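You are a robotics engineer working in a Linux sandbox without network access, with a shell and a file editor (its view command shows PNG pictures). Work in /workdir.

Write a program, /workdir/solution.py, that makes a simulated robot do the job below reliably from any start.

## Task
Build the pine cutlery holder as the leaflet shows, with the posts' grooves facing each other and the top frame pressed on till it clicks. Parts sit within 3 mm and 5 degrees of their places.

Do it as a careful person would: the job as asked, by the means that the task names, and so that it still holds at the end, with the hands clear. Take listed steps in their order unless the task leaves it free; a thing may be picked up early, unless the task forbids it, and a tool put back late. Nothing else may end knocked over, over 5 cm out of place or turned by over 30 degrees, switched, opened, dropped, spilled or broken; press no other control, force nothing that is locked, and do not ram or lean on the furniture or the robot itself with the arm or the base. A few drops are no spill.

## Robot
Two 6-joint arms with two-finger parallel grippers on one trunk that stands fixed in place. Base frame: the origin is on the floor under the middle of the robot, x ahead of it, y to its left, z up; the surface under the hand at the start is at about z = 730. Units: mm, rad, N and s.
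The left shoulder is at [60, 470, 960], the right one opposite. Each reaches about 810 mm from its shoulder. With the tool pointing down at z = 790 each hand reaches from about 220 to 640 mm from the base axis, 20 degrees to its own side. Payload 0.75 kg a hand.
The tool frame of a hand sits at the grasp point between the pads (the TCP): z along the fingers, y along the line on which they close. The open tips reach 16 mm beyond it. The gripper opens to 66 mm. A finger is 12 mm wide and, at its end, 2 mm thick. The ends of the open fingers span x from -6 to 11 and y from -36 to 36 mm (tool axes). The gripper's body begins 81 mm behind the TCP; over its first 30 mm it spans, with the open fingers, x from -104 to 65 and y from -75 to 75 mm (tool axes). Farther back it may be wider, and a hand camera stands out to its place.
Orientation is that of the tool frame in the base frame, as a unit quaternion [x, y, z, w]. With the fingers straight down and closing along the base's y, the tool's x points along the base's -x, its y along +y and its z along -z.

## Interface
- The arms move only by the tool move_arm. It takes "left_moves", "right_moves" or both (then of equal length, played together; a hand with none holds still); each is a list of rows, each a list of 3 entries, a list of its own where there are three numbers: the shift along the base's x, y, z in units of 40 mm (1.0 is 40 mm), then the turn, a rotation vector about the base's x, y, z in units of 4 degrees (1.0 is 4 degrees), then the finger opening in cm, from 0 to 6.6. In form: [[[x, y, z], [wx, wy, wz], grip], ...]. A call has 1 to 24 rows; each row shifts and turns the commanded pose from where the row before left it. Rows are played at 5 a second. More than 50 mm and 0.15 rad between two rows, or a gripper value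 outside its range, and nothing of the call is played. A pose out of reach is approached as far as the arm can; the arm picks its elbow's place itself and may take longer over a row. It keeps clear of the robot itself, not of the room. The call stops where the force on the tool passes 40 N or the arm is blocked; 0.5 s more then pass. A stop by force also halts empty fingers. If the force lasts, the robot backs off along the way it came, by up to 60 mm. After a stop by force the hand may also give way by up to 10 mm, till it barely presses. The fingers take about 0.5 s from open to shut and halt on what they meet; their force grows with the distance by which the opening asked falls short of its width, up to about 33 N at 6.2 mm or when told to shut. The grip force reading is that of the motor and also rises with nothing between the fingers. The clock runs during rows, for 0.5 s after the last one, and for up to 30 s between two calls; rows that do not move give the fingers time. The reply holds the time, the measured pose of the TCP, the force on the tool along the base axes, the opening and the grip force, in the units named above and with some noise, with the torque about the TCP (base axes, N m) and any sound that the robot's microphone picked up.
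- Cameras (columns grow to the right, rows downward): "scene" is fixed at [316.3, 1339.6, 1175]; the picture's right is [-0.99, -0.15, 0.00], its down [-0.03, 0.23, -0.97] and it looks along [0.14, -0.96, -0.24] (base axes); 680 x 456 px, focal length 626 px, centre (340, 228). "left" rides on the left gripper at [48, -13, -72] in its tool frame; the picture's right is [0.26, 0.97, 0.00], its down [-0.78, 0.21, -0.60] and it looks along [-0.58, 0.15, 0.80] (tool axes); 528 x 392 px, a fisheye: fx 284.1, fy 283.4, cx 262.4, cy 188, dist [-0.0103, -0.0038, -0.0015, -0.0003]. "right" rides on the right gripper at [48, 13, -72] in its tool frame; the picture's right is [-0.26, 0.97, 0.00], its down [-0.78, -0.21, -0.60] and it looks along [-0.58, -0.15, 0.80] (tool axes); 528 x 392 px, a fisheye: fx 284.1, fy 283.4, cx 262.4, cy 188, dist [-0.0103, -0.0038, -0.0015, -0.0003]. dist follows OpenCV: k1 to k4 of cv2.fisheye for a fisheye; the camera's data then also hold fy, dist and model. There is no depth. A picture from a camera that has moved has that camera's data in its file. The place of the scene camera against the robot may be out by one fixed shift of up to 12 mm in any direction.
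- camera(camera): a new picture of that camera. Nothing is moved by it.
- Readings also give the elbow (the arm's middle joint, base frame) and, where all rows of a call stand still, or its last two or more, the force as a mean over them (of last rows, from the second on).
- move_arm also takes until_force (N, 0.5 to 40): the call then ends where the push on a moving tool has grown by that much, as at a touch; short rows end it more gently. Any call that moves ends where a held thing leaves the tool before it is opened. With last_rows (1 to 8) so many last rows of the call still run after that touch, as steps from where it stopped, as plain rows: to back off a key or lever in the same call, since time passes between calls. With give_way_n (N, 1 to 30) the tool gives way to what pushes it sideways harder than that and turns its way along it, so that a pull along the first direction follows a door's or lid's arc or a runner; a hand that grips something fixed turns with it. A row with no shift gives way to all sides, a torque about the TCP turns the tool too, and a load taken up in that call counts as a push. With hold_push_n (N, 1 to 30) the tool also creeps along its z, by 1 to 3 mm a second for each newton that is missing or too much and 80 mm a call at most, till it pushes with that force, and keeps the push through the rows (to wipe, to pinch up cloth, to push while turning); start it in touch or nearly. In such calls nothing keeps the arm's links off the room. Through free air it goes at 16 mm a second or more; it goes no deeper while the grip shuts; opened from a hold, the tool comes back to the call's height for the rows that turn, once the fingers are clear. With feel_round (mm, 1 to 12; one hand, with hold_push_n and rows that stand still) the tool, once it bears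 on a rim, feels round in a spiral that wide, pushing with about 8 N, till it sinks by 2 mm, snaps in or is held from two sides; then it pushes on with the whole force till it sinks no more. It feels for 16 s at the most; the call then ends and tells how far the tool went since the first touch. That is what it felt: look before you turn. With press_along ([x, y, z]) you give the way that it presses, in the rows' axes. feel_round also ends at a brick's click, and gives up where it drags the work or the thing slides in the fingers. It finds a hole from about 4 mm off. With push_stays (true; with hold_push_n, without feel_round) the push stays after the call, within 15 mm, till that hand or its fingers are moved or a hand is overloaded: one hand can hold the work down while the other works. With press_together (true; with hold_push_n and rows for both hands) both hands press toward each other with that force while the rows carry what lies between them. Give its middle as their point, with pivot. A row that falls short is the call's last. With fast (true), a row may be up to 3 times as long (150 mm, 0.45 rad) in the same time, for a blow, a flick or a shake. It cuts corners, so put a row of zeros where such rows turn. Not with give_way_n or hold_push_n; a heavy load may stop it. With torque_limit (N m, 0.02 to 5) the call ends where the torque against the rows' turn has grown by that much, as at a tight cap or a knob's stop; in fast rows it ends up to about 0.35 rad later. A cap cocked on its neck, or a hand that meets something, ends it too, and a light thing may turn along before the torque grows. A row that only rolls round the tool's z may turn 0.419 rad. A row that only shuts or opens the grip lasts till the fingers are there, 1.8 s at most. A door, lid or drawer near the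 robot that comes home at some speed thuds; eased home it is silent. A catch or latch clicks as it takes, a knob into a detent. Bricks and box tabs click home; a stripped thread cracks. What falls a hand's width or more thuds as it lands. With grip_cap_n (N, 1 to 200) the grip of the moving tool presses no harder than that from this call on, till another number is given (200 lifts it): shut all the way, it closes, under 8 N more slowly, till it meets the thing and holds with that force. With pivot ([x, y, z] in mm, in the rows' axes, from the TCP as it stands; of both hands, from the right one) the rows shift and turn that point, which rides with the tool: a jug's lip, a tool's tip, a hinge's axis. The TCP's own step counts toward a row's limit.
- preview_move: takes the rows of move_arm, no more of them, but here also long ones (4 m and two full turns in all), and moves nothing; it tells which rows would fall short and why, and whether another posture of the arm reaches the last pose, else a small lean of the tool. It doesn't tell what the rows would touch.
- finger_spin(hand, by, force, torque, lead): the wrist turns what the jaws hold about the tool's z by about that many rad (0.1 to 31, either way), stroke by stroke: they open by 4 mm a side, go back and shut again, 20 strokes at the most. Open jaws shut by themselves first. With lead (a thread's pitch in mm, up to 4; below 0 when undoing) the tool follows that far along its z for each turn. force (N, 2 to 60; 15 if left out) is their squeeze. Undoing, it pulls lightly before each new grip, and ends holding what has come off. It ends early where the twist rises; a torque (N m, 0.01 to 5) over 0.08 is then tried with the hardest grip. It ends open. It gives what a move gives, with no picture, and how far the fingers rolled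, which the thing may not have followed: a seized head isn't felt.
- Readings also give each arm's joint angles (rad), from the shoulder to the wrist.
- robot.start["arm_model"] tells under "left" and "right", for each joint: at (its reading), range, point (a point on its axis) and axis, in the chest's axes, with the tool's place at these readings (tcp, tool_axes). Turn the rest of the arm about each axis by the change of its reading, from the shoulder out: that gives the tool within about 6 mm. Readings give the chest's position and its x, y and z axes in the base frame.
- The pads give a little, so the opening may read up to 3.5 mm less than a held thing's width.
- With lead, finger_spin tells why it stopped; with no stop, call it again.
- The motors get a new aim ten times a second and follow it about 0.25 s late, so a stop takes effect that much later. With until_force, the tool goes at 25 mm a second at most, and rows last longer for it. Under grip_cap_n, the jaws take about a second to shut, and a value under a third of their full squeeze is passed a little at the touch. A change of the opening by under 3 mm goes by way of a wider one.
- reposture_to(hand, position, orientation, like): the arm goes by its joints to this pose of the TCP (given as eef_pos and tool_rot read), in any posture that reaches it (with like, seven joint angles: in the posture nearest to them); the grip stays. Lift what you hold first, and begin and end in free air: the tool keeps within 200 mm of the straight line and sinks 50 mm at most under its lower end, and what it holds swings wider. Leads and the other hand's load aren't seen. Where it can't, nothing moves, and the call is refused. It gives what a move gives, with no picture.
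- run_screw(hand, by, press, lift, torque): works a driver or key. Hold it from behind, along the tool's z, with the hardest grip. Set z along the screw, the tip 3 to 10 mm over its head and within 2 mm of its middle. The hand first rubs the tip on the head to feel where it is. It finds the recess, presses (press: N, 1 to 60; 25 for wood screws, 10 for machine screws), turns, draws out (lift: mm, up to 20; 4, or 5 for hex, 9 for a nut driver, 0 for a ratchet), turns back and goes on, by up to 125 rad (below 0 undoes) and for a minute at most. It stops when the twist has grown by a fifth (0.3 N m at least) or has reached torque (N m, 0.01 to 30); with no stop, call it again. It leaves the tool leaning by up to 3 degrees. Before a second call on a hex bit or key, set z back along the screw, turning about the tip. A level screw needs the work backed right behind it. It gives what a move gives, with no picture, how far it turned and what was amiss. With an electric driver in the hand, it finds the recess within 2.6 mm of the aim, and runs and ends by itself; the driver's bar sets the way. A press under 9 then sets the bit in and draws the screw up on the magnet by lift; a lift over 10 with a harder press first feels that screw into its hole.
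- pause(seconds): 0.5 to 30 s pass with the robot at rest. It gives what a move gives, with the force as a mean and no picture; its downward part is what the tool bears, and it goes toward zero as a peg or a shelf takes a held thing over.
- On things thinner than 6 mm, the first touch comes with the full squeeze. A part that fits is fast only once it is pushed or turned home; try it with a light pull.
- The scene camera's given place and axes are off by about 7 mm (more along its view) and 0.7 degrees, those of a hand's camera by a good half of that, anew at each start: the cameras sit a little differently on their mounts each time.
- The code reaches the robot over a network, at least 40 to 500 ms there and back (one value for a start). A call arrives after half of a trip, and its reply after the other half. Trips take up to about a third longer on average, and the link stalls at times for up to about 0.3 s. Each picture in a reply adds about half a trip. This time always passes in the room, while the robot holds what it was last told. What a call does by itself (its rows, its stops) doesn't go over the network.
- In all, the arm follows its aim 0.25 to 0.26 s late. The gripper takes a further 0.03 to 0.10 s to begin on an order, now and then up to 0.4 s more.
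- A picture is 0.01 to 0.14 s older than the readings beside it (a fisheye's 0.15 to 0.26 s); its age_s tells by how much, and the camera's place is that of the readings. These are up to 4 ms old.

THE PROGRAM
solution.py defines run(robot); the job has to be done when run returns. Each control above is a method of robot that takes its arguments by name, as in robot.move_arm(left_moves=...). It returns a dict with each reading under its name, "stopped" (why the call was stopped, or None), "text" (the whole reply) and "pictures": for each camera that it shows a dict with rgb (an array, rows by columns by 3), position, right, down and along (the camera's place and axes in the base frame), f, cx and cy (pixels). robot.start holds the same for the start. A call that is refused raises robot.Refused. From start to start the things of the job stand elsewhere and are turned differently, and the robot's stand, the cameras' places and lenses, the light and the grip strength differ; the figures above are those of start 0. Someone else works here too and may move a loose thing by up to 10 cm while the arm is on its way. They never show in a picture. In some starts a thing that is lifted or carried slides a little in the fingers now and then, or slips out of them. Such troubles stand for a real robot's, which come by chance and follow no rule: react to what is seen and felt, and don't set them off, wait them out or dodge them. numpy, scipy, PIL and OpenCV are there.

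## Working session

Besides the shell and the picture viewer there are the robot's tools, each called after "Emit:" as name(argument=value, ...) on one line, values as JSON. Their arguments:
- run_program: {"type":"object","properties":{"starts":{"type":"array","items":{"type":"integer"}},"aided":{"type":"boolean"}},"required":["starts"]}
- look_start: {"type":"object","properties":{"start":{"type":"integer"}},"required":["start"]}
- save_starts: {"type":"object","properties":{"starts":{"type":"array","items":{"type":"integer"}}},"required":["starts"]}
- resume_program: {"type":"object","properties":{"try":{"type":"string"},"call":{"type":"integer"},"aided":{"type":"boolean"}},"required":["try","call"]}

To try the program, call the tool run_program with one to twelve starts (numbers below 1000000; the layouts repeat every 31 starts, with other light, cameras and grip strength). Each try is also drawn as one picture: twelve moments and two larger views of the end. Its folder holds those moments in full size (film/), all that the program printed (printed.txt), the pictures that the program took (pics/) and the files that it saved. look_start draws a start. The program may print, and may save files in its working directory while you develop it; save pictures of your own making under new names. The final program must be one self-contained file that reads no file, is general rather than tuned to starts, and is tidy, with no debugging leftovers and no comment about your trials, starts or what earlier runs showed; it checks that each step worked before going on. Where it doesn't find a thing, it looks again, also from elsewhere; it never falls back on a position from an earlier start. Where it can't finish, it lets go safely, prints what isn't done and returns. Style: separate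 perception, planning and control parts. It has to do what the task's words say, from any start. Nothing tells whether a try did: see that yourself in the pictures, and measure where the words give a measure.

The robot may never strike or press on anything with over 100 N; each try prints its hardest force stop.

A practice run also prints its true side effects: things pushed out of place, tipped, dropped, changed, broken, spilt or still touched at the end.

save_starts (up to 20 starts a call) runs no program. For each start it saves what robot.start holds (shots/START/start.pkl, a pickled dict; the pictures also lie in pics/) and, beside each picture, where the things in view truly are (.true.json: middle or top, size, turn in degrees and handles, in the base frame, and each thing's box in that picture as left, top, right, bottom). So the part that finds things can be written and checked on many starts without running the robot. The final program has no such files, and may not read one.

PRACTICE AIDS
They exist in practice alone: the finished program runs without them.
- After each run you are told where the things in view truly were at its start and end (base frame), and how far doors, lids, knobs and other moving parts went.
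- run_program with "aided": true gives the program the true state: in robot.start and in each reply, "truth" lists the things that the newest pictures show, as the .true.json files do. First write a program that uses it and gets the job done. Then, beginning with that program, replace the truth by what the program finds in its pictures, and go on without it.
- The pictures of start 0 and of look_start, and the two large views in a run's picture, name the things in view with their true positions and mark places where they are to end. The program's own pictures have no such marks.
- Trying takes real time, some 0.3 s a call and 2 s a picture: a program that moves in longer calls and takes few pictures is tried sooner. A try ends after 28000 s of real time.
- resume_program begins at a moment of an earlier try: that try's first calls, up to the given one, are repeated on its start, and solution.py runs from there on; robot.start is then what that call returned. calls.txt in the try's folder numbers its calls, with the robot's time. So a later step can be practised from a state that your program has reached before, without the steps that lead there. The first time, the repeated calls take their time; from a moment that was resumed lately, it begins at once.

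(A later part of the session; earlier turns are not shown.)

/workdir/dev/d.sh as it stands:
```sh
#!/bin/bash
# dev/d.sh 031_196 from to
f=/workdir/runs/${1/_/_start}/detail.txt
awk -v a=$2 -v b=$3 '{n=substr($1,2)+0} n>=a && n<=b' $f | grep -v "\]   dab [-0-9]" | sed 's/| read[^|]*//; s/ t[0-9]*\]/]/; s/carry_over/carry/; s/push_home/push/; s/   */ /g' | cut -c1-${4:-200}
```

Emit:
run_program(starts=[249,253,258,261,264,269,272,256,267,273,275,276])

```text
start 249: the program ran to its end; ended at 954 s after 550 calls; force stops 0; side effects: none; picture: runs/044_start249/film.png
truly, at the start (base frame, mm): pine base middle [470.0, -154.0, 740.0], turned 118.0 degrees; corner post middle [376.0, 247.0, 793.0], turned 0.0 degrees; corner post middle [376.0, 181.0, 793.0], turned -90.0 degrees; corner post middle [377.0, 115.0, 793.0], turned -180.0 degrees; corner post middle [377.0, 49.0, 793.0], turned 0.0 degrees; wide panel middle [459.0, 148.0, 782.0], turned 90.0 degrees; wide panel middle [544.0, 148.0, 782.0], turned 90.0 degrees; narrow panel middle [366.0, -357.0, 782.0], turned -93.0 degrees; narrow panel middle [451.0, -361.0, 782.0], turned -93.0 degrees; narrow panel middle [536.0, -365.0, 782.0], turned -93.0 degrees; top frame middle [360.0, -480.0, 752.0], turned -94.0 degrees; post board middle [462.0, 148.0, 743.0], turned -90.0 degrees; panel board middle [447.0, -436.0, 743.0], turned -93.0 degrees
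truly, at the end (base frame, mm): pine base middle [388.0, -62.0, 740.0], turned 0.0 degrees; corner post middle [451.0, -25.0, 791.0], turned -179.0 degrees; corner post middle [450.0, -100.0, 791.0], turned 90.0 degrees; corner post middle [326.0, -99.0, 791.0], turned 0.0 degrees; corner post middle [326.0, -25.0, 791.0], turned -90.0 degrees; wide panel middle [388.0, -97.0, 794.0], turned 0.0 degrees; wide panel middle [388.0, -28.0, 794.0], turned 180.0 degrees; narrow panel middle [326.0, -63.0, 794.0], turned -90.0 degrees; narrow panel middle [450.0, -63.0, 794.0], turned -91.0 degrees; narrow panel middle [388.0, -64.0, 794.0], turned -90.0 degrees; top frame middle [388.0, -62.0, 852.0], turned 0.0 degrees; panel board middle [447.0, -436.0, 743.0], turned -93.0 degrees
truly, parts that move: kettle lid turns from 0 (shut) to 82 (open) degrees: -0 at the start, -0 to -0 on the way, -0 at the end
[550 t954]  Pr0 Pr10 cl5:4 cl20:1 cr15:3 [Sr0c] cl5:4 [Sr0c] wl10:4 <291:fingers shut to 9.5 mm on wide panel.> <315:fingers shut to 9.8 mm on wide panel.> [Sr0w] wl5:2 er5:1 er-5:1 dr0:3 !snap tr0:2 <550:OK> | cpu 89s

start 253: the program ran to its end; ended at 899 s after 517 calls; force stops 0; side effects: none; picture: runs/044_start253/film.png
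truly, at the start (base frame, mm): pine base middle [468.0, -100.0, 740.0], turned 158.0 degrees; corner post middle [382.0, 247.0, 793.0], turned 3.0 degrees; corner post middle [385.0, 181.0, 793.0], turned -87.0 degrees; corner post middle [388.0, 115.0, 793.0], turned -177.0 degrees; corner post middle [391.0, 49.0, 793.0], turned 3.0 degrees; wide panel middle [469.0, 151.0, 782.0], turned 93.0 degrees; wide panel middle [553.0, 155.0, 782.0], turned 93.0 degrees; narrow panel middle [370.0, -265.0, 782.0], turned -90.0 degrees; narrow panel middle [455.0, -265.0, 782.0], turned -90.0 degrees; narrow panel middle [540.0, -265.0, 782.0], turned -90.0 degrees; top frame middle [416.0, -437.0, 752.0], turned 106.0 degrees; post board middle [471.0, 151.0, 743.0], turned -87.0 degrees; panel board middle [455.0, -340.0, 743.0], turned -90.0 degrees; cup middle [714.0, -217.0, 767.0], turned -86.0 degrees; saucer middle [713.0, -200.0, 741.0], turned -90.0 degrees
truly, at the end (base frame, mm): pine base middle [375.0, -93.0, 740.0], turned 91.0 degrees; corner post middle [337.0, -32.0, 791.0], turned -89.0 degrees; corner post middle [411.0, -31.0, 791.0], turned -179.0 degrees; corner post middle [413.0, -155.0, 791.0], turned 91.0 degrees; corner post middle [339.0, -156.0, 791.0], turned 1.0 degrees; wide panel middle [340.0, -94.0, 794.0], turned -89.0 degrees; wide panel middle [409.0, -93.0, 794.0], turned 91.0 degrees; narrow panel middle [374.0, -32.0, 794.0], turned -179.0 degrees; narrow panel middle [376.0, -155.0, 794.0], turned -179.0 degrees; narrow panel middle [373.0, -94.0, 794.0], turned -179.0 degrees; top frame middle [375.0, -93.0, 852.0], turned 91.0 degrees; panel board middle [455.0, -340.0, 743.0], turned -90.0 degrees
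truly, parts that move: kettle lid turns from 0 (shut) to 82 (open) degrees: -0 at the start, -0 to -0 on the way, -0 at the end; kettle switch turns from 0 (shut) to 14 (open) degrees: 0 at the start, 0 to 0 on the way, 0 at the end
[517 t899]  Pr10 cl5:3 cl20:3 W cr35:3 cr15:3 <171:fingers shut to 9.9 mm on wide panel.> <195:fingers shut to 9.5 mm on wide panel.> <219:fingers shut to 9.9 mm on wide panel.> wl-30:3 [Sr0w] wl10:3 er0:3 er-5:1 dr-5:6 !snap tr0:1 <517:OK> | cpu 89s

start 258: the program ran to its end; ended at 739 s after 478 calls; force stops 0; side effects: none; picture: runs/044_start258/film.png
truly, at the start (base frame, mm): pine base middle [382.0, -103.0, 740.0], turned -4.0 degrees; corner post middle [220.0, 257.0, 793.0], turned -2.0 degrees; corner post middle [218.0, 191.0, 793.0], turned -92.0 degrees; corner post middle [216.0, 125.0, 793.0], turned 178.0 degrees; corner post middle [213.0, 59.0, 793.0], turned -2.0 degrees; wide panel middle [299.0, 154.0, 782.0], turned 88.0 degrees; wide panel middle [384.0, 151.0, 782.0], turned 88.0 degrees; narrow panel middle [223.0, -257.0, 782.0], turned -89.0 degrees; narrow panel middle [308.0, -256.0, 782.0], turned -89.0 degrees; narrow panel middle [393.0, -255.0, 782.0], turned -89.0 degrees; top frame middle [418.0, -400.0, 752.0], turned 164.0 degrees; panel board middle [309.0, -331.0, 743.0], turned -89.0 degrees; cup middle [564.0, -217.0, 767.0], turned -86.0 degrees; kettle lid middle [690.0, -406.0, 924.0], turned to -0.0 degrees (shut 0.0, open 82.0); post board middle [302.0, 154.0, 743.0], turned -92.0 degrees; saucer middle [563.0, -200.0, 741.0], turned -90.0 degrees
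truly, at the end (base frame, mm): pine base middle [276.0, -90.0, 740.0], turned -79.0 degrees; corner post middle [301.0, -22.0, 791.0], turned -170.0 degrees; corner post middle [324.0, -144.0, 791.0], turned 102.0 degrees; corner post middle [228.0, -37.0, 791.0], turned -79.0 degrees; corner post middle [252.0, -158.0, 791.0], turned 11.0 degrees; wide panel middle [242.0, -97.0, 794.0], turned -79.0 degrees; wide panel middle [310.0, -84.0, 794.0], turned 101.0 degrees; narrow panel middle [265.0, -29.0, 794.0], turned -169.0 degrees; narrow panel middle [288.0, -151.0, 794.0], turned -169.0 degrees; narrow panel middle [275.0, -91.0, 794.0], turned -168.0 degrees; top frame middle [276.0, -90.0, 852.0], turned 101.0 degrees; panel board middle [309.0, -331.0, 743.0], turned -89.0 degrees
truly, parts that move: kettle lid turns from 0 (shut) to 82 (open) degrees: -0 at the start, -0 to -0 on the way, -0 at the end; kettle switch turns from 0 (shut) to 14 (open) degrees: 0 at the start, 0 to 0 on the way, 0 at the end
[478 t739]  cr0:6b1 [Sr0c] W cl0:8b1 cl10:3 cl-5:4 wl0:1 [Sr0w] wl20:5 er-5:3 er-5:2 dr-5:4 !snap tr0:4 <478:OK> | cpu 84s

start 261: the program ran to its end; ended at 947 s after 516 calls; force stops 0; side effects: none; picture: runs/044_start261/film.png
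truly, at the start (base frame, mm): pine base middle [497.0, -101.0, 740.0], turned -37.0 degrees; corner post middle [436.0, 269.0, 793.0], turned -4.0 degrees; corner post middle [431.0, 203.0, 793.0], turned -94.0 degrees; corner post middle [426.0, 137.0, 793.0], turned 176.0 degrees; corner post middle [421.0, 71.0, 793.0], turned -4.0 degrees; wide panel middle [511.0, 163.0, 782.0], turned 86.0 degrees; wide panel middle [595.0, 157.0, 782.0], turned 86.0 degrees; narrow panel middle [378.0, -300.0, 782.0], turned -97.0 degrees; narrow panel middle [462.0, -311.0, 782.0], turned -97.0 degrees; narrow panel middle [546.0, -322.0, 782.0], turned -97.0 degrees; top frame middle [382.0, -487.0, 752.0], turned -84.0 degrees; panel board middle [453.0, -385.0, 743.0], turned -97.0 degrees
truly, at the end (base frame, mm): pine base middle [365.0, -69.0, 740.0], turned 85.0 degrees; corner post middle [333.0, -4.0, 791.0], turned -96.0 degrees; corner post middle [322.0, -127.0, 791.0], turned -5.0 degrees; corner post middle [407.0, -10.0, 791.0], turned 174.0 degrees; corner post middle [396.0, -134.0, 791.0], turned 85.0 degrees; wide panel middle [330.0, -65.0, 794.0], turned -95.0 degrees; wide panel middle [399.0, -72.0, 794.0], turned 85.0 degrees; narrow panel middle [359.0, -131.0, 794.0], turned 175.0 degrees; narrow panel middle [370.0, -7.0, 794.0], turned 175.0 degrees; narrow panel middle [363.0, -69.0, 794.0], turned 175.0 degrees; top frame middle [365.0, -69.0, 852.0], turned -95.0 degrees; panel board middle [453.0, -385.0, 743.0], turned -97.0 degrees
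truly, parts that move: kettle lid turns from 0 (shut) to 82 (open) degrees: -0 at the start, -0 to -0 on the way, -0 at the end
[516 t946]  Pr10 W cl5:7 [Sr5c] cl0:6 cl15:4 cr25:3b1 wl5:2 [Sr0w] wl-30:3 er5:3 er-5:3 dr-5:2 !snap tr0:2 <516:OK> | cpu 82s

start 264: the program ran to its end; ended at 1043 s after 591 calls; force stops 0; side effects: none; picture: runs/044_start264/film.png
truly, at the start (base frame, mm): pine base middle [523.0, -130.0, 740.0], turned 171.0 degrees; corner post middle [452.0, 257.0, 793.0], turned -16.0 degrees; corner post middle [434.0, 194.0, 793.0], turned -106.0 degrees; corner post middle [416.0, 131.0, 793.0], turned 164.0 degrees; corner post middle [397.0, 67.0, 793.0], turned -16.0 degrees; wide panel middle [504.0, 138.0, 782.0], turned 74.0 degrees; wide panel middle [585.0, 115.0, 782.0], turned 74.0 degrees; narrow panel middle [372.0, -318.0, 782.0], turned -94.0 degrees; narrow panel middle [456.0, -324.0, 782.0], turned -94.0 degrees; narrow panel middle [541.0, -329.0, 782.0], turned -94.0 degrees; top frame middle [470.0, -507.0, 752.0], turned 40.0 degrees; panel board middle [452.0, -399.0, 743.0], turned -94.0 degrees; post board middle [506.0, 138.0, 743.0], turned -106.0 degrees; cup middle [714.0, -267.0, 767.0], turned -86.0 degrees; saucer middle [713.0, -250.0, 741.0], turned -90.0 degrees; kettle lid middle [840.0, -456.0, 924.0], turned to -0.0 degrees (shut 0.0, open 82.0)
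truly, at the end (base frame, mm): pine base middle [415.0, -84.0, 740.0], turned -14.0 degrees; corner post middle [346.0, -105.0, 792.0], turned -14.0 degrees; corner post middle [364.0, -33.0, 792.0], turned -104.0 degrees; corner post middle [466.0, -135.0, 792.0], turned 76.0 degrees; corner post middle [484.0, -64.0, 792.0], turned 166.0 degrees; wide panel middle [406.0, -118.0, 794.0], turned -14.0 degrees; wide panel middle [423.0, -51.0, 794.0], turned 165.0 degrees; narrow panel middle [355.0, -69.0, 794.0], turned -104.0 degrees; narrow panel middle [474.0, -100.0, 794.0], turned -104.0 degrees; narrow panel middle [414.0, -85.0, 794.0], turned -104.0 degrees; top frame middle [415.0, -84.0, 852.0], turned 165.0 degrees; panel board middle [452.0, -399.0, 743.0], turned -94.0 degrees
truly, parts that move: kettle lid turns from 0 (shut) to 82 (open) degrees: -0 at the start, -0 to -0 on the way, -0 at the end
[591 t1043]  Pr20 Pr10 cl5:2 [Sr0c] cl0:2 cl15:4 cr20:4 wl25:4 <263:no arm can fit wide panel.> [Sr0w] [Sr0w] <325:no arm can fit wide panel.> [Sr0w] [Sr0w] T wl-30:4 er5:1 er-5:6 dr0:3 !snap tr0:1 <591:OK> | cpu 99s

start 269: the program ran to its end; ended at 1621 s after 784 calls; force stops 0; side effects: none; picture: runs/044_start269/film.png
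truly, at the start (base frame, mm): pine base middle [535.0, -110.0, 740.0], turned -159.0 degrees; corner post middle [425.0, 258.0, 793.0], turned 2.0 degrees; corner post middle [427.0, 192.0, 793.0], turned -88.0 degrees; corner post middle [430.0, 126.0, 793.0], turned -178.0 degrees; corner post middle [433.0, 60.0, 793.0], turned 2.0 degrees; wide panel middle [511.0, 161.0, 782.0], turned 92.0 degrees; wide panel middle [596.0, 164.0, 782.0], turned 92.0 degrees; narrow panel middle [417.0, -282.0, 782.0], turned -90.0 degrees; narrow panel middle [502.0, -282.0, 782.0], turned -90.0 degrees; narrow panel middle [587.0, -282.0, 782.0], turned -90.0 degrees; top frame middle [455.0, -453.0, 752.0], turned 164.0 degrees; panel board middle [502.0, -357.0, 743.0], turned -90.0 degrees; cup middle [764.0, -217.0, 767.0], turned -86.0 degrees; saucer middle [763.0, -200.0, 741.0], turned -90.0 degrees; silver sachet middle [737.0, -52.0, 733.0]
truly, at the end (base frame, mm): pine base middle [436.0, -142.0, 740.0], turned 3.0 degrees; corner post middle [377.0, -182.0, 791.0], turned 3.0 degrees; corner post middle [500.0, -175.0, 791.0], turned 94.0 degrees; corner post middle [372.0, -108.0, 791.0], turned -87.0 degrees; corner post middle [496.0, -101.0, 791.0], turned -176.0 degrees; wide panel middle [434.0, -107.0, 794.0], turned -177.0 degrees; wide panel middle [438.0, -176.0, 794.0], turned 3.0 degrees; narrow panel middle [375.0, -145.0, 794.0], turned -86.0 degrees; narrow panel middle [498.0, -138.0, 794.0], turned -86.0 degrees; narrow panel middle [436.0, -143.0, 794.0], turned -86.0 degrees; top frame middle [436.0, -142.0, 852.0], turned -176.0 degrees; panel board middle [502.0, -357.0, 743.0], turned -90.0 degrees
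truly, parts that move: kettle lid turns from 0 (shut) to 82 (open) degrees: -0 at the start, -0 to -0 on the way, -0 at the end; kettle switch turns from 0 (shut) to 14 (open) degrees: 0 at the start, 0 to 0 on the way, 0 at the end
[784 t1621]  Pr0 Pr30 Pr30 Pr0 Pr40 cl15:3 [Sr10c] cl10:3 cl20:5 [Sr0c] cl15:2 [Sr5c] <315:fingers shut to 9.8 mm on wide panel.> <345:fingers shut to 10.1 mm on wide panel.> <370:fingers shut to 9.7 mm on wide panel.> wl-30:5 [Sr0c] <483:fingers shut to 9.6 mm on wide panel.> ~-10 wl30:23b7 er0:4 [Sr0e] er5:4 dr0:2 !snap tr0:1 <784:OK> | cpu 131s

start 272: the program ran to its end; ended at 878 s after 546 calls; force stops 0; side effects: none; picture: runs/044_start272/film.png
truly, at the start (base frame, mm): pine base middle [566.0, -14.0, 740.0], turned -165.0 degrees; corner post middle [455.0, 340.0, 793.0], turned 0.0 degrees; corner post middle [454.0, 274.0, 793.0], turned -90.0 degrees; corner post middle [454.0, 208.0, 793.0], turned 180.0 degrees; corner post middle [454.0, 142.0, 793.0], turned 0.0 degrees; wide panel middle [537.0, 240.0, 782.0], turned 90.0 degrees; wide panel middle [622.0, 239.0, 782.0], turned 90.0 degrees; narrow panel middle [431.0, -192.0, 782.0], turned -97.0 degrees; narrow panel middle [516.0, -201.0, 782.0], turned -97.0 degrees; narrow panel middle [600.0, -211.0, 782.0], turned -97.0 degrees; top frame middle [452.0, -303.0, 752.0], turned -176.0 degrees; panel board middle [507.0, -276.0, 743.0], turned -97.0 degrees; post board middle [539.0, 240.0, 743.0], turned -90.0 degrees
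truly, at the end (base frame, mm): pine base middle [451.0, -38.0, 740.0], turned -25.0 degrees; corner post middle [523.0, -30.0, 792.0], turned 155.0 degrees; corner post middle [492.0, -97.0, 792.0], turned 65.0 degrees; corner post middle [410.0, 22.0, 792.0], turned -115.0 degrees; corner post middle [379.0, -45.0, 792.0], turned -25.0 degrees; wide panel middle [436.0, -69.0, 794.0], turned -25.0 degrees; wide panel middle [466.0, -7.0, 794.0], turned 155.0 degrees; narrow panel middle [508.0, -63.0, 794.0], turned -115.0 degrees; narrow panel middle [395.0, -12.0, 794.0], turned -115.0 degrees; narrow panel middle [451.0, -38.0, 794.0], turned -116.0 degrees; top frame middle [451.0, -38.0, 852.0], turned 155.0 degrees
truly, parts that move: kettle lid turns from 0 (shut) to 82 (open) degrees: -0 at the start, -0 to -0 on the way, -0 at the end
[546 t878]  Pr10 cl15:4 [Sl20c] cl5:2 [Sr5c] cl0:5 cl5:6 wl5:2 <275:fingers shut to 9.6 mm on wide panel.> <301:fingers shut to 10.0 mm on wide panel.> T wl10:3 er0:2 [Sr0w] er5:1 dr10:2 !snap tr10:3 <546:OK> | cpu 91s

start 256: the program ran to its end; ended at 880 s after 549 calls; force stops 0; side effects: none; picture: runs/044_start256/film.png
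truly, at the start (base frame, mm): pine base middle [532.0, -41.0, 740.0], turned 3.0 degrees; corner post middle [427.0, 349.0, 793.0], turned 1.0 degrees; corner post middle [428.0, 283.0, 793.0], turned -89.0 degrees; corner post middle [429.0, 217.0, 793.0], turned -179.0 degrees; corner post middle [430.0, 151.0, 793.0], turned 1.0 degrees; wide panel middle [511.0, 250.0, 782.0], turned 91.0 degrees; wide panel middle [596.0, 252.0, 782.0], turned 91.0 degrees; narrow panel middle [420.0, -215.0, 782.0], turned -90.0 degrees; narrow panel middle [505.0, -215.0, 782.0], turned -90.0 degrees; narrow panel middle [590.0, -215.0, 782.0], turned -90.0 degrees; top frame middle [581.0, -331.0, 752.0], turned 17.0 degrees; panel board middle [505.0, -290.0, 743.0], turned -90.0 degrees; post board middle [514.0, 250.0, 743.0], turned -89.0 degrees; cup middle [764.0, -167.0, 767.0], turned -86.0 degrees
truly, at the end (base frame, mm): pine base middle [441.0, -73.0, 740.0], turned 178.0 degrees; corner post middle [504.0, -39.0, 791.0], turned 179.0 degrees; corner post middle [377.0, -108.0, 791.0], turned -2.0 degrees; corner post middle [380.0, -34.0, 791.0], turned -92.0 degrees; corner post middle [502.0, -113.0, 791.0], turned 88.0 degrees; wide panel middle [439.0, -108.0, 794.0], turned -2.0 degrees; wide panel middle [441.0, -39.0, 794.0], turned 178.0 degrees; narrow panel middle [503.0, -75.0, 794.0], turned 89.0 degrees; narrow panel middle [378.0, -71.0, 794.0], turned -92.0 degrees; narrow panel middle [440.0, -74.0, 794.0], turned -92.0 degrees; top frame middle [441.0, -73.0, 852.0], turned 178.0 degrees
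truly, parts that move: kettle lid turns from 0 (shut) to 82 (open) degrees: -0 at the start, -0 to -0 on the way, -0 at the end
[549 t880]  Pr0 Pl30 Pr0 Pr30 Pr30 cl5:4 [Sr5c] cl0:2 cl10:2 cl25:6 wl5:2 [Sl10c] wl5:4 [Sr5w] er-5:3b1 er-10:4b1 dr5:3 !snap tr0:1 <549:OK> | cpu 90s

start 267: the program ran to its end; ended at 889 s after 509 calls; force stops 0; side effects: none; picture: runs/044_start267/film.png
truly, at the start (base frame, mm): pine base middle [497.0, 90.0, 740.0], turned 8.0 degrees; corner post middle [441.0, 468.0, 793.0], turned -4.0 degrees; corner post middle [436.0, 402.0, 793.0], turned -94.0 degrees; corner post middle [431.0, 336.0, 793.0], turned 176.0 degrees; corner post middle [426.0, 271.0, 793.0], turned -4.0 degrees; wide panel middle [516.0, 362.0, 782.0], turned 86.0 degrees; wide panel middle [600.0, 355.0, 782.0], turned 86.0 degrees; narrow panel middle [420.0, -115.0, 782.0], turned -90.0 degrees; narrow panel middle [505.0, -115.0, 782.0], turned -90.0 degrees; narrow panel middle [590.0, -115.0, 782.0], turned -90.0 degrees; top frame middle [444.0, -247.0, 752.0], turned 6.0 degrees; post board middle [518.0, 362.0, 743.0], turned -94.0 degrees; panel board middle [505.0, -190.0, 743.0], turned -90.0 degrees
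truly, at the end (base frame, mm): pine base middle [465.0, 60.0, 740.0], turned -48.0 degrees; corner post middle [395.0, 81.0, 791.0], turned -48.0 degrees; corner post middle [534.0, 39.0, 791.0], turned 132.0 degrees; corner post middle [450.0, 131.0, 791.0], turned -138.0 degrees; corner post middle [479.0, -11.0, 791.0], turned 43.0 degrees; wide panel middle [439.0, 36.0, 794.0], turned -48.0 degrees; wide panel middle [490.0, 83.0, 794.0], turned 133.0 degrees; narrow panel middle [507.0, 15.0, 794.0], turned 42.0 degrees; narrow panel middle [423.0, 106.0, 794.0], turned -138.0 degrees; narrow panel middle [465.0, 60.0, 794.0], turned -137.0 degrees; top frame middle [465.0, 60.0, 852.0], turned -48.0 degrees; post board middle [518.0, 362.0, 743.0], turned -94.0 degrees
truly, parts that move: kettle lid turns from 0 (shut) to 82 (open) degrees: -0 at the start, -0 to -0 on the way, -0 at the end
[509 t889]  Pl10 Pl10 cl0:2 cl0:4 cl15:2 cl20:6 wl0:2 wl0:7 er30:7 [Sl0e] er-20:1 [Sl0e] dr30:4b1 !snap tr30:2 <509:OK> | cpu 82s

start 273: the program ran to its end; ended at 587 s after 381 calls; force stops 0; side effects: none; picture: runs/044_start273/film.png
truly, at the start (base frame, mm): pine base middle [422.0, -2.0, 740.0], turned 24.0 degrees; corner post middle [337.0, 373.0, 793.0], turned -3.0 degrees; corner post middle [334.0, 307.0, 793.0], turned -93.0 degrees; corner post middle [330.0, 241.0, 793.0], turned 177.0 degrees; corner post middle [327.0, 175.0, 793.0], turned -3.0 degrees; wide panel middle [414.0, 269.0, 782.0], turned 87.0 degrees; wide panel middle [499.0, 265.0, 782.0], turned 87.0 degrees; narrow panel middle [343.0, -200.0, 782.0], turned -95.0 degrees; narrow panel middle [428.0, -207.0, 782.0], turned -95.0 degrees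; narrow panel middle [512.0, -214.0, 782.0], turned -95.0 degrees; top frame middle [354.0, -370.0, 752.0], turned 142.0 degrees; post board middle [417.0, 269.0, 743.0], turned -93.0 degrees; panel board middle [421.0, -282.0, 743.0], turned -95.0 degrees; cutlery holder leaflet middle [792.0, 218.0, 863.0], turned -87.0 degrees; silver sachet middle [637.0, -2.0, 733.0]; cup middle [664.0, -167.0, 767.0], turned -86.0 degrees
truly, at the end (base frame, mm): pine base middle [353.0, -11.0, 740.0], turned -9.0 degrees; corner post middle [297.0, 36.0, 791.0], turned -99.0 degrees; corner post middle [419.0, 16.0, 791.0], turned 171.0 degrees; corner post middle [408.0, -57.0, 791.0], turned 81.0 degrees; corner post middle [285.0, -38.0, 791.0], turned -9.0 degrees; wide panel middle [357.0, 23.0, 794.0], turned 171.0 degrees; wide panel middle [346.0, -45.0, 794.0], turned -9.0 degrees; narrow panel middle [413.0, -21.0, 794.0], turned -99.0 degrees; narrow panel middle [291.0, -1.0, 794.0], turned -99.0 degrees; top frame middle [353.0, -11.0, 852.0], turned 171.0 degrees; post board middle [416.0, 269.0, 743.0], turned -93.0 degrees; panel board middle [421.0, -282.0, 743.0], turned -95.0 degrees
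truly, parts that move: kettle lid turns from 0 (shut) to 82 (open) degrees: -0 at the start, -0 to -0 on the way, -0 at the end
[381 t587]  Pl30 cl0:3 cl5:2 W cl0:2 cl20:3 wl0:1 wl5:2 er0:1 er5:2 dr0:3 !snap tr0:3 <381:OK> | cpu 64s

start 275: the program ran to its end; ended at 929 s after 503 calls; force stops 0; side effects: none; picture: runs/044_start275/film.png
truly, at the start (base frame, mm): pine base middle [460.0, -94.0, 740.0], turned -177.0 degrees; corner post middle [307.0, 255.0, 793.0], turned 0.0 degrees; corner post middle [307.0, 189.0, 793.0], turned -90.0 degrees; corner post middle [307.0, 123.0, 793.0], turned -180.0 degrees; corner post middle [308.0, 57.0, 793.0], turned 0.0 degrees; wide panel middle [390.0, 155.0, 782.0], turned 90.0 degrees; wide panel middle [475.0, 156.0, 782.0], turned 90.0 degrees; narrow panel middle [320.0, -342.0, 782.0], turned -82.0 degrees; narrow panel middle [405.0, -331.0, 782.0], turned -82.0 degrees; narrow panel middle [489.0, -319.0, 782.0], turned -82.0 degrees; top frame middle [461.0, -495.0, 752.0], turned 139.0 degrees; post board middle [392.0, 155.0, 743.0], turned -90.0 degrees; panel board middle [415.0, -405.0, 743.0], turned -82.0 degrees; cup middle [664.0, -267.0, 767.0], turned -86.0 degrees; kettle lid middle [790.0, -456.0, 924.0], turned to -0.0 degrees (shut 0.0, open 82.0); saucer middle [663.0, -250.0, 741.0], turned -90.0 degrees
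truly, at the end (base frame, mm): pine base middle [330.0, -86.0, 740.0], turned 88.0 degrees; corner post middle [295.0, -22.0, 791.0], turned -92.0 degrees; corner post middle [369.0, -25.0, 791.0], turned 177.0 degrees; corner post middle [364.0, -149.0, 791.0], turned 88.0 degrees; corner post middle [290.0, -146.0, 791.0], turned -2.0 degrees; wide panel middle [295.0, -85.0, 794.0], turned -92.0 degrees; wide panel middle [364.0, -87.0, 794.0], turned 88.0 degrees; narrow panel middle [332.0, -24.0, 794.0], turned 178.0 degrees; narrow panel middle [327.0, -147.0, 794.0], turned 178.0 degrees; narrow panel middle [328.0, -86.0, 794.0], turned 178.0 degrees; top frame middle [330.0, -86.0, 852.0], turned 88.0 degrees; panel board middle [414.0, -405.0, 743.0], turned -82.0 degrees
truly, parts that move: kettle lid turns from 0 (shut) to 82 (open) degrees: -0 at the start, -0 to -0 on the way, -0 at the end
[503 t929]  Pr10 cl5:4 cr5:2 cl20:3 cr20:3 [Sr0c] wl5:6b1 [Sr0w] wl5:5 er-5:6 er-5:2 dr-5:5b1 !snap tr0:4 <503:OK> | cpu 85s

start 276: the program ran to its end; ended at 789 s after 457 calls; force stops 0; side effects: none; picture: runs/044_start276/film.png
truly, at the start (base frame, mm): pine base middle [389.0, -122.0, 740.0], turned -92.0 degrees; corner post middle [307.0, 249.0, 793.0], turned 0.0 degrees; corner post middle [306.0, 183.0, 793.0], turned -90.0 degrees; corner post middle [306.0, 117.0, 793.0], turned 180.0 degrees; corner post middle [306.0, 51.0, 793.0], turned 0.0 degrees; wide panel middle [389.0, 149.0, 782.0], turned 90.0 degrees; wide panel middle [474.0, 148.0, 782.0], turned 90.0 degrees; narrow panel middle [269.0, -328.0, 782.0], turned -88.0 degrees; narrow panel middle [354.0, -324.0, 782.0], turned -88.0 degrees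; narrow panel middle [438.0, -321.0, 782.0], turned -88.0 degrees; top frame middle [300.0, -510.0, 752.0], turned 132.0 degrees; panel board middle [357.0, -399.0, 743.0], turned -88.0 degrees; cup middle [614.0, -267.0, 767.0], turned -86.0 degrees; saucer middle [613.0, -250.0, 741.0], turned -90.0 degrees; silver sachet middle [587.0, -102.0, 733.0]; post board middle [391.0, 149.0, 743.0], turned -90.0 degrees
truly, at the end (base frame, mm): pine base middle [280.0, -98.0, 740.0], turned -84.0 degrees; corner post middle [237.0, -40.0, 791.0], turned -84.0 degrees; corner post middle [311.0, -32.0, 791.0], turned -174.0 degrees; corner post middle [324.0, -156.0, 791.0], turned 96.0 degrees; corner post middle [250.0, -164.0, 791.0], turned 6.0 degrees; wide panel middle [246.0, -102.0, 794.0], turned -84.0 degrees; wide panel middle [314.0, -94.0, 794.0], turned 96.0 degrees; narrow panel middle [274.0, -36.0, 794.0], turned -174.0 degrees; narrow panel middle [286.0, -160.0, 794.0], turned -174.0 degrees; narrow panel middle [279.0, -98.0, 794.0], turned -173.0 degrees; top frame middle [280.0, -98.0, 852.0], turned 96.0 degrees; panel board middle [357.0, -399.0, 743.0], turned -88.0 degrees
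truly, parts that move: kettle lid turns from 0 (shut) to 82 (open) degrees: -0 at the start, -0 to -0 on the way, -0 at the end
[457 t788]  Pr0 cl5:3 W cl15:4 cr5:3 W cr20:2 [Sr0c] wl5:3 wl10:6 er-5:3 er-5:1 dr-5:6b1 !snap tr-5:2 <457:OK> | cpu 78s
```

```bash
cd /workdir; cp -r dev/src dev/src_044; dev/d.sh 044_253 160 245 230
```

```text
[162] look release ov5 True part 4:67/0.96/0.99 base:68/0.79/0.98 b0 pitch -0.3 proud 0.1
[162] fitted corner post dabs 3 blocked 0 final 0.00 0.00 0.00 0.00 0.00 0.00 part 4:67/0.61/1.00
[162] == wide panel left part 5 lean -30 at [24. 0. 78.] slot [ 0. 37.] cost 3.0 tip [0. 0. 0.]
[168] look pick ov5 True part 5:74/0.91/0.87 post board:22/1.00/1.00 p0
[170] look pick ov5 True part 5:54/0.77/0.83 post board:19/1.00/1.00 p0
[171] shut 9.9 32.6
[171] Setback: the fingers shut to 9.9 mm on the wide panel.
[178] locate post board True 460.52 153.74 730.25 -0.02 -0.01 -87.22 post board:73/0.95/1.00
[182] locate panel board True 446.29 -339.20 729.80 0.02 0.01 -89.79 panel board:78/0.99/0.94
[185] locate top frame True 409.21 -436.84 735.11 -0.50 -0.40 -73.78 top frame:190/0.89/0.85
[188] locate base True 400.76 -77.10 729.82 0.10 -0.04 -16.96 base:91/0.77/1.00
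[188] == wide panel left part 5 lean -30 at [24. 0. 78.] slot [ 0. 37.] cost 3.0 tip [0. 0. 0.]
[192] look pick ov5 True part 5:76/0.91/0.86 post board:23/1.00/0.99 p0
[194] look pick ov5 True part 5:55/0.74/0.81 post board:20/1.00/1.00 p0
[195] shut 9.5 32.3
[195] Setback: the fingers shut to 9.5 mm on the wide panel.
[202] locate post board True 459.31 153.81 730.26 -0.00 -0.00 -87.07 post board:73/0.93/1.00
[206] locate panel board True 445.45 -338.74 729.85 0.04 0.03 -89.78 panel board:79/0.99/0.94
[209] locate top frame True 409.27 -436.47 735.13 -0.64 -0.28 -73.64 top frame:191/0.90/0.89
[212] locate base True 400.39 -76.55 729.66 0.09 -0.04 -16.81 base:91/0.80/0.99
[212] == wide panel left part 6 lean -30 at [24. 0. 78.] slot [ 0. 37.] cost 3.0 tip [0. 0. 0.]
[216] look pick ov6 True part 6:75/0.92/0.91 post board:35/0.99/0.97 p0
[218] look pick ov6 True part 6:55/0.71/0.94 post board:30/1.00/1.00 p0
[219] shut 9.9 32.7
[219] Setback: the fingers shut to 9.9 mm on the wide panel.
[226] locate post board True 459.88 153.96 730.24 0.02 -0.01 -87.12 post board:74/0.88/1.00
[230] locate panel board True 446.09 -338.98 729.92 0.04 0.02 -89.77 panel board:79/0.99/0.95
[233] locate top frame True 409.55 -436.68 735.33 -0.45 -0.37 -73.68 top frame:190/0.90/0.88
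[236] locate base True 400.18 -76.81 729.57 0.09 -0.06 -16.85 base:91/0.85/1.00
[236] == wide panel left part 6 lean -30 at [24. 0. 78.] slot [ 0. 37.] cost 3.0 tip [0. 0. 0.]
[240] look pick ov6 True part 6:74/0.91/0.93 post board:36/0.99/1.00 p0
[242] look pick ov6 True part 6:54/0.75/0.95 post board:29/0.99/0.97 p0
[243] shut 5.1 33.1
[245] look pick held 1.96 0.03 -0.22 0.15 0.53 0.10 part 6:44/0.79/0.91 p4,p12
```

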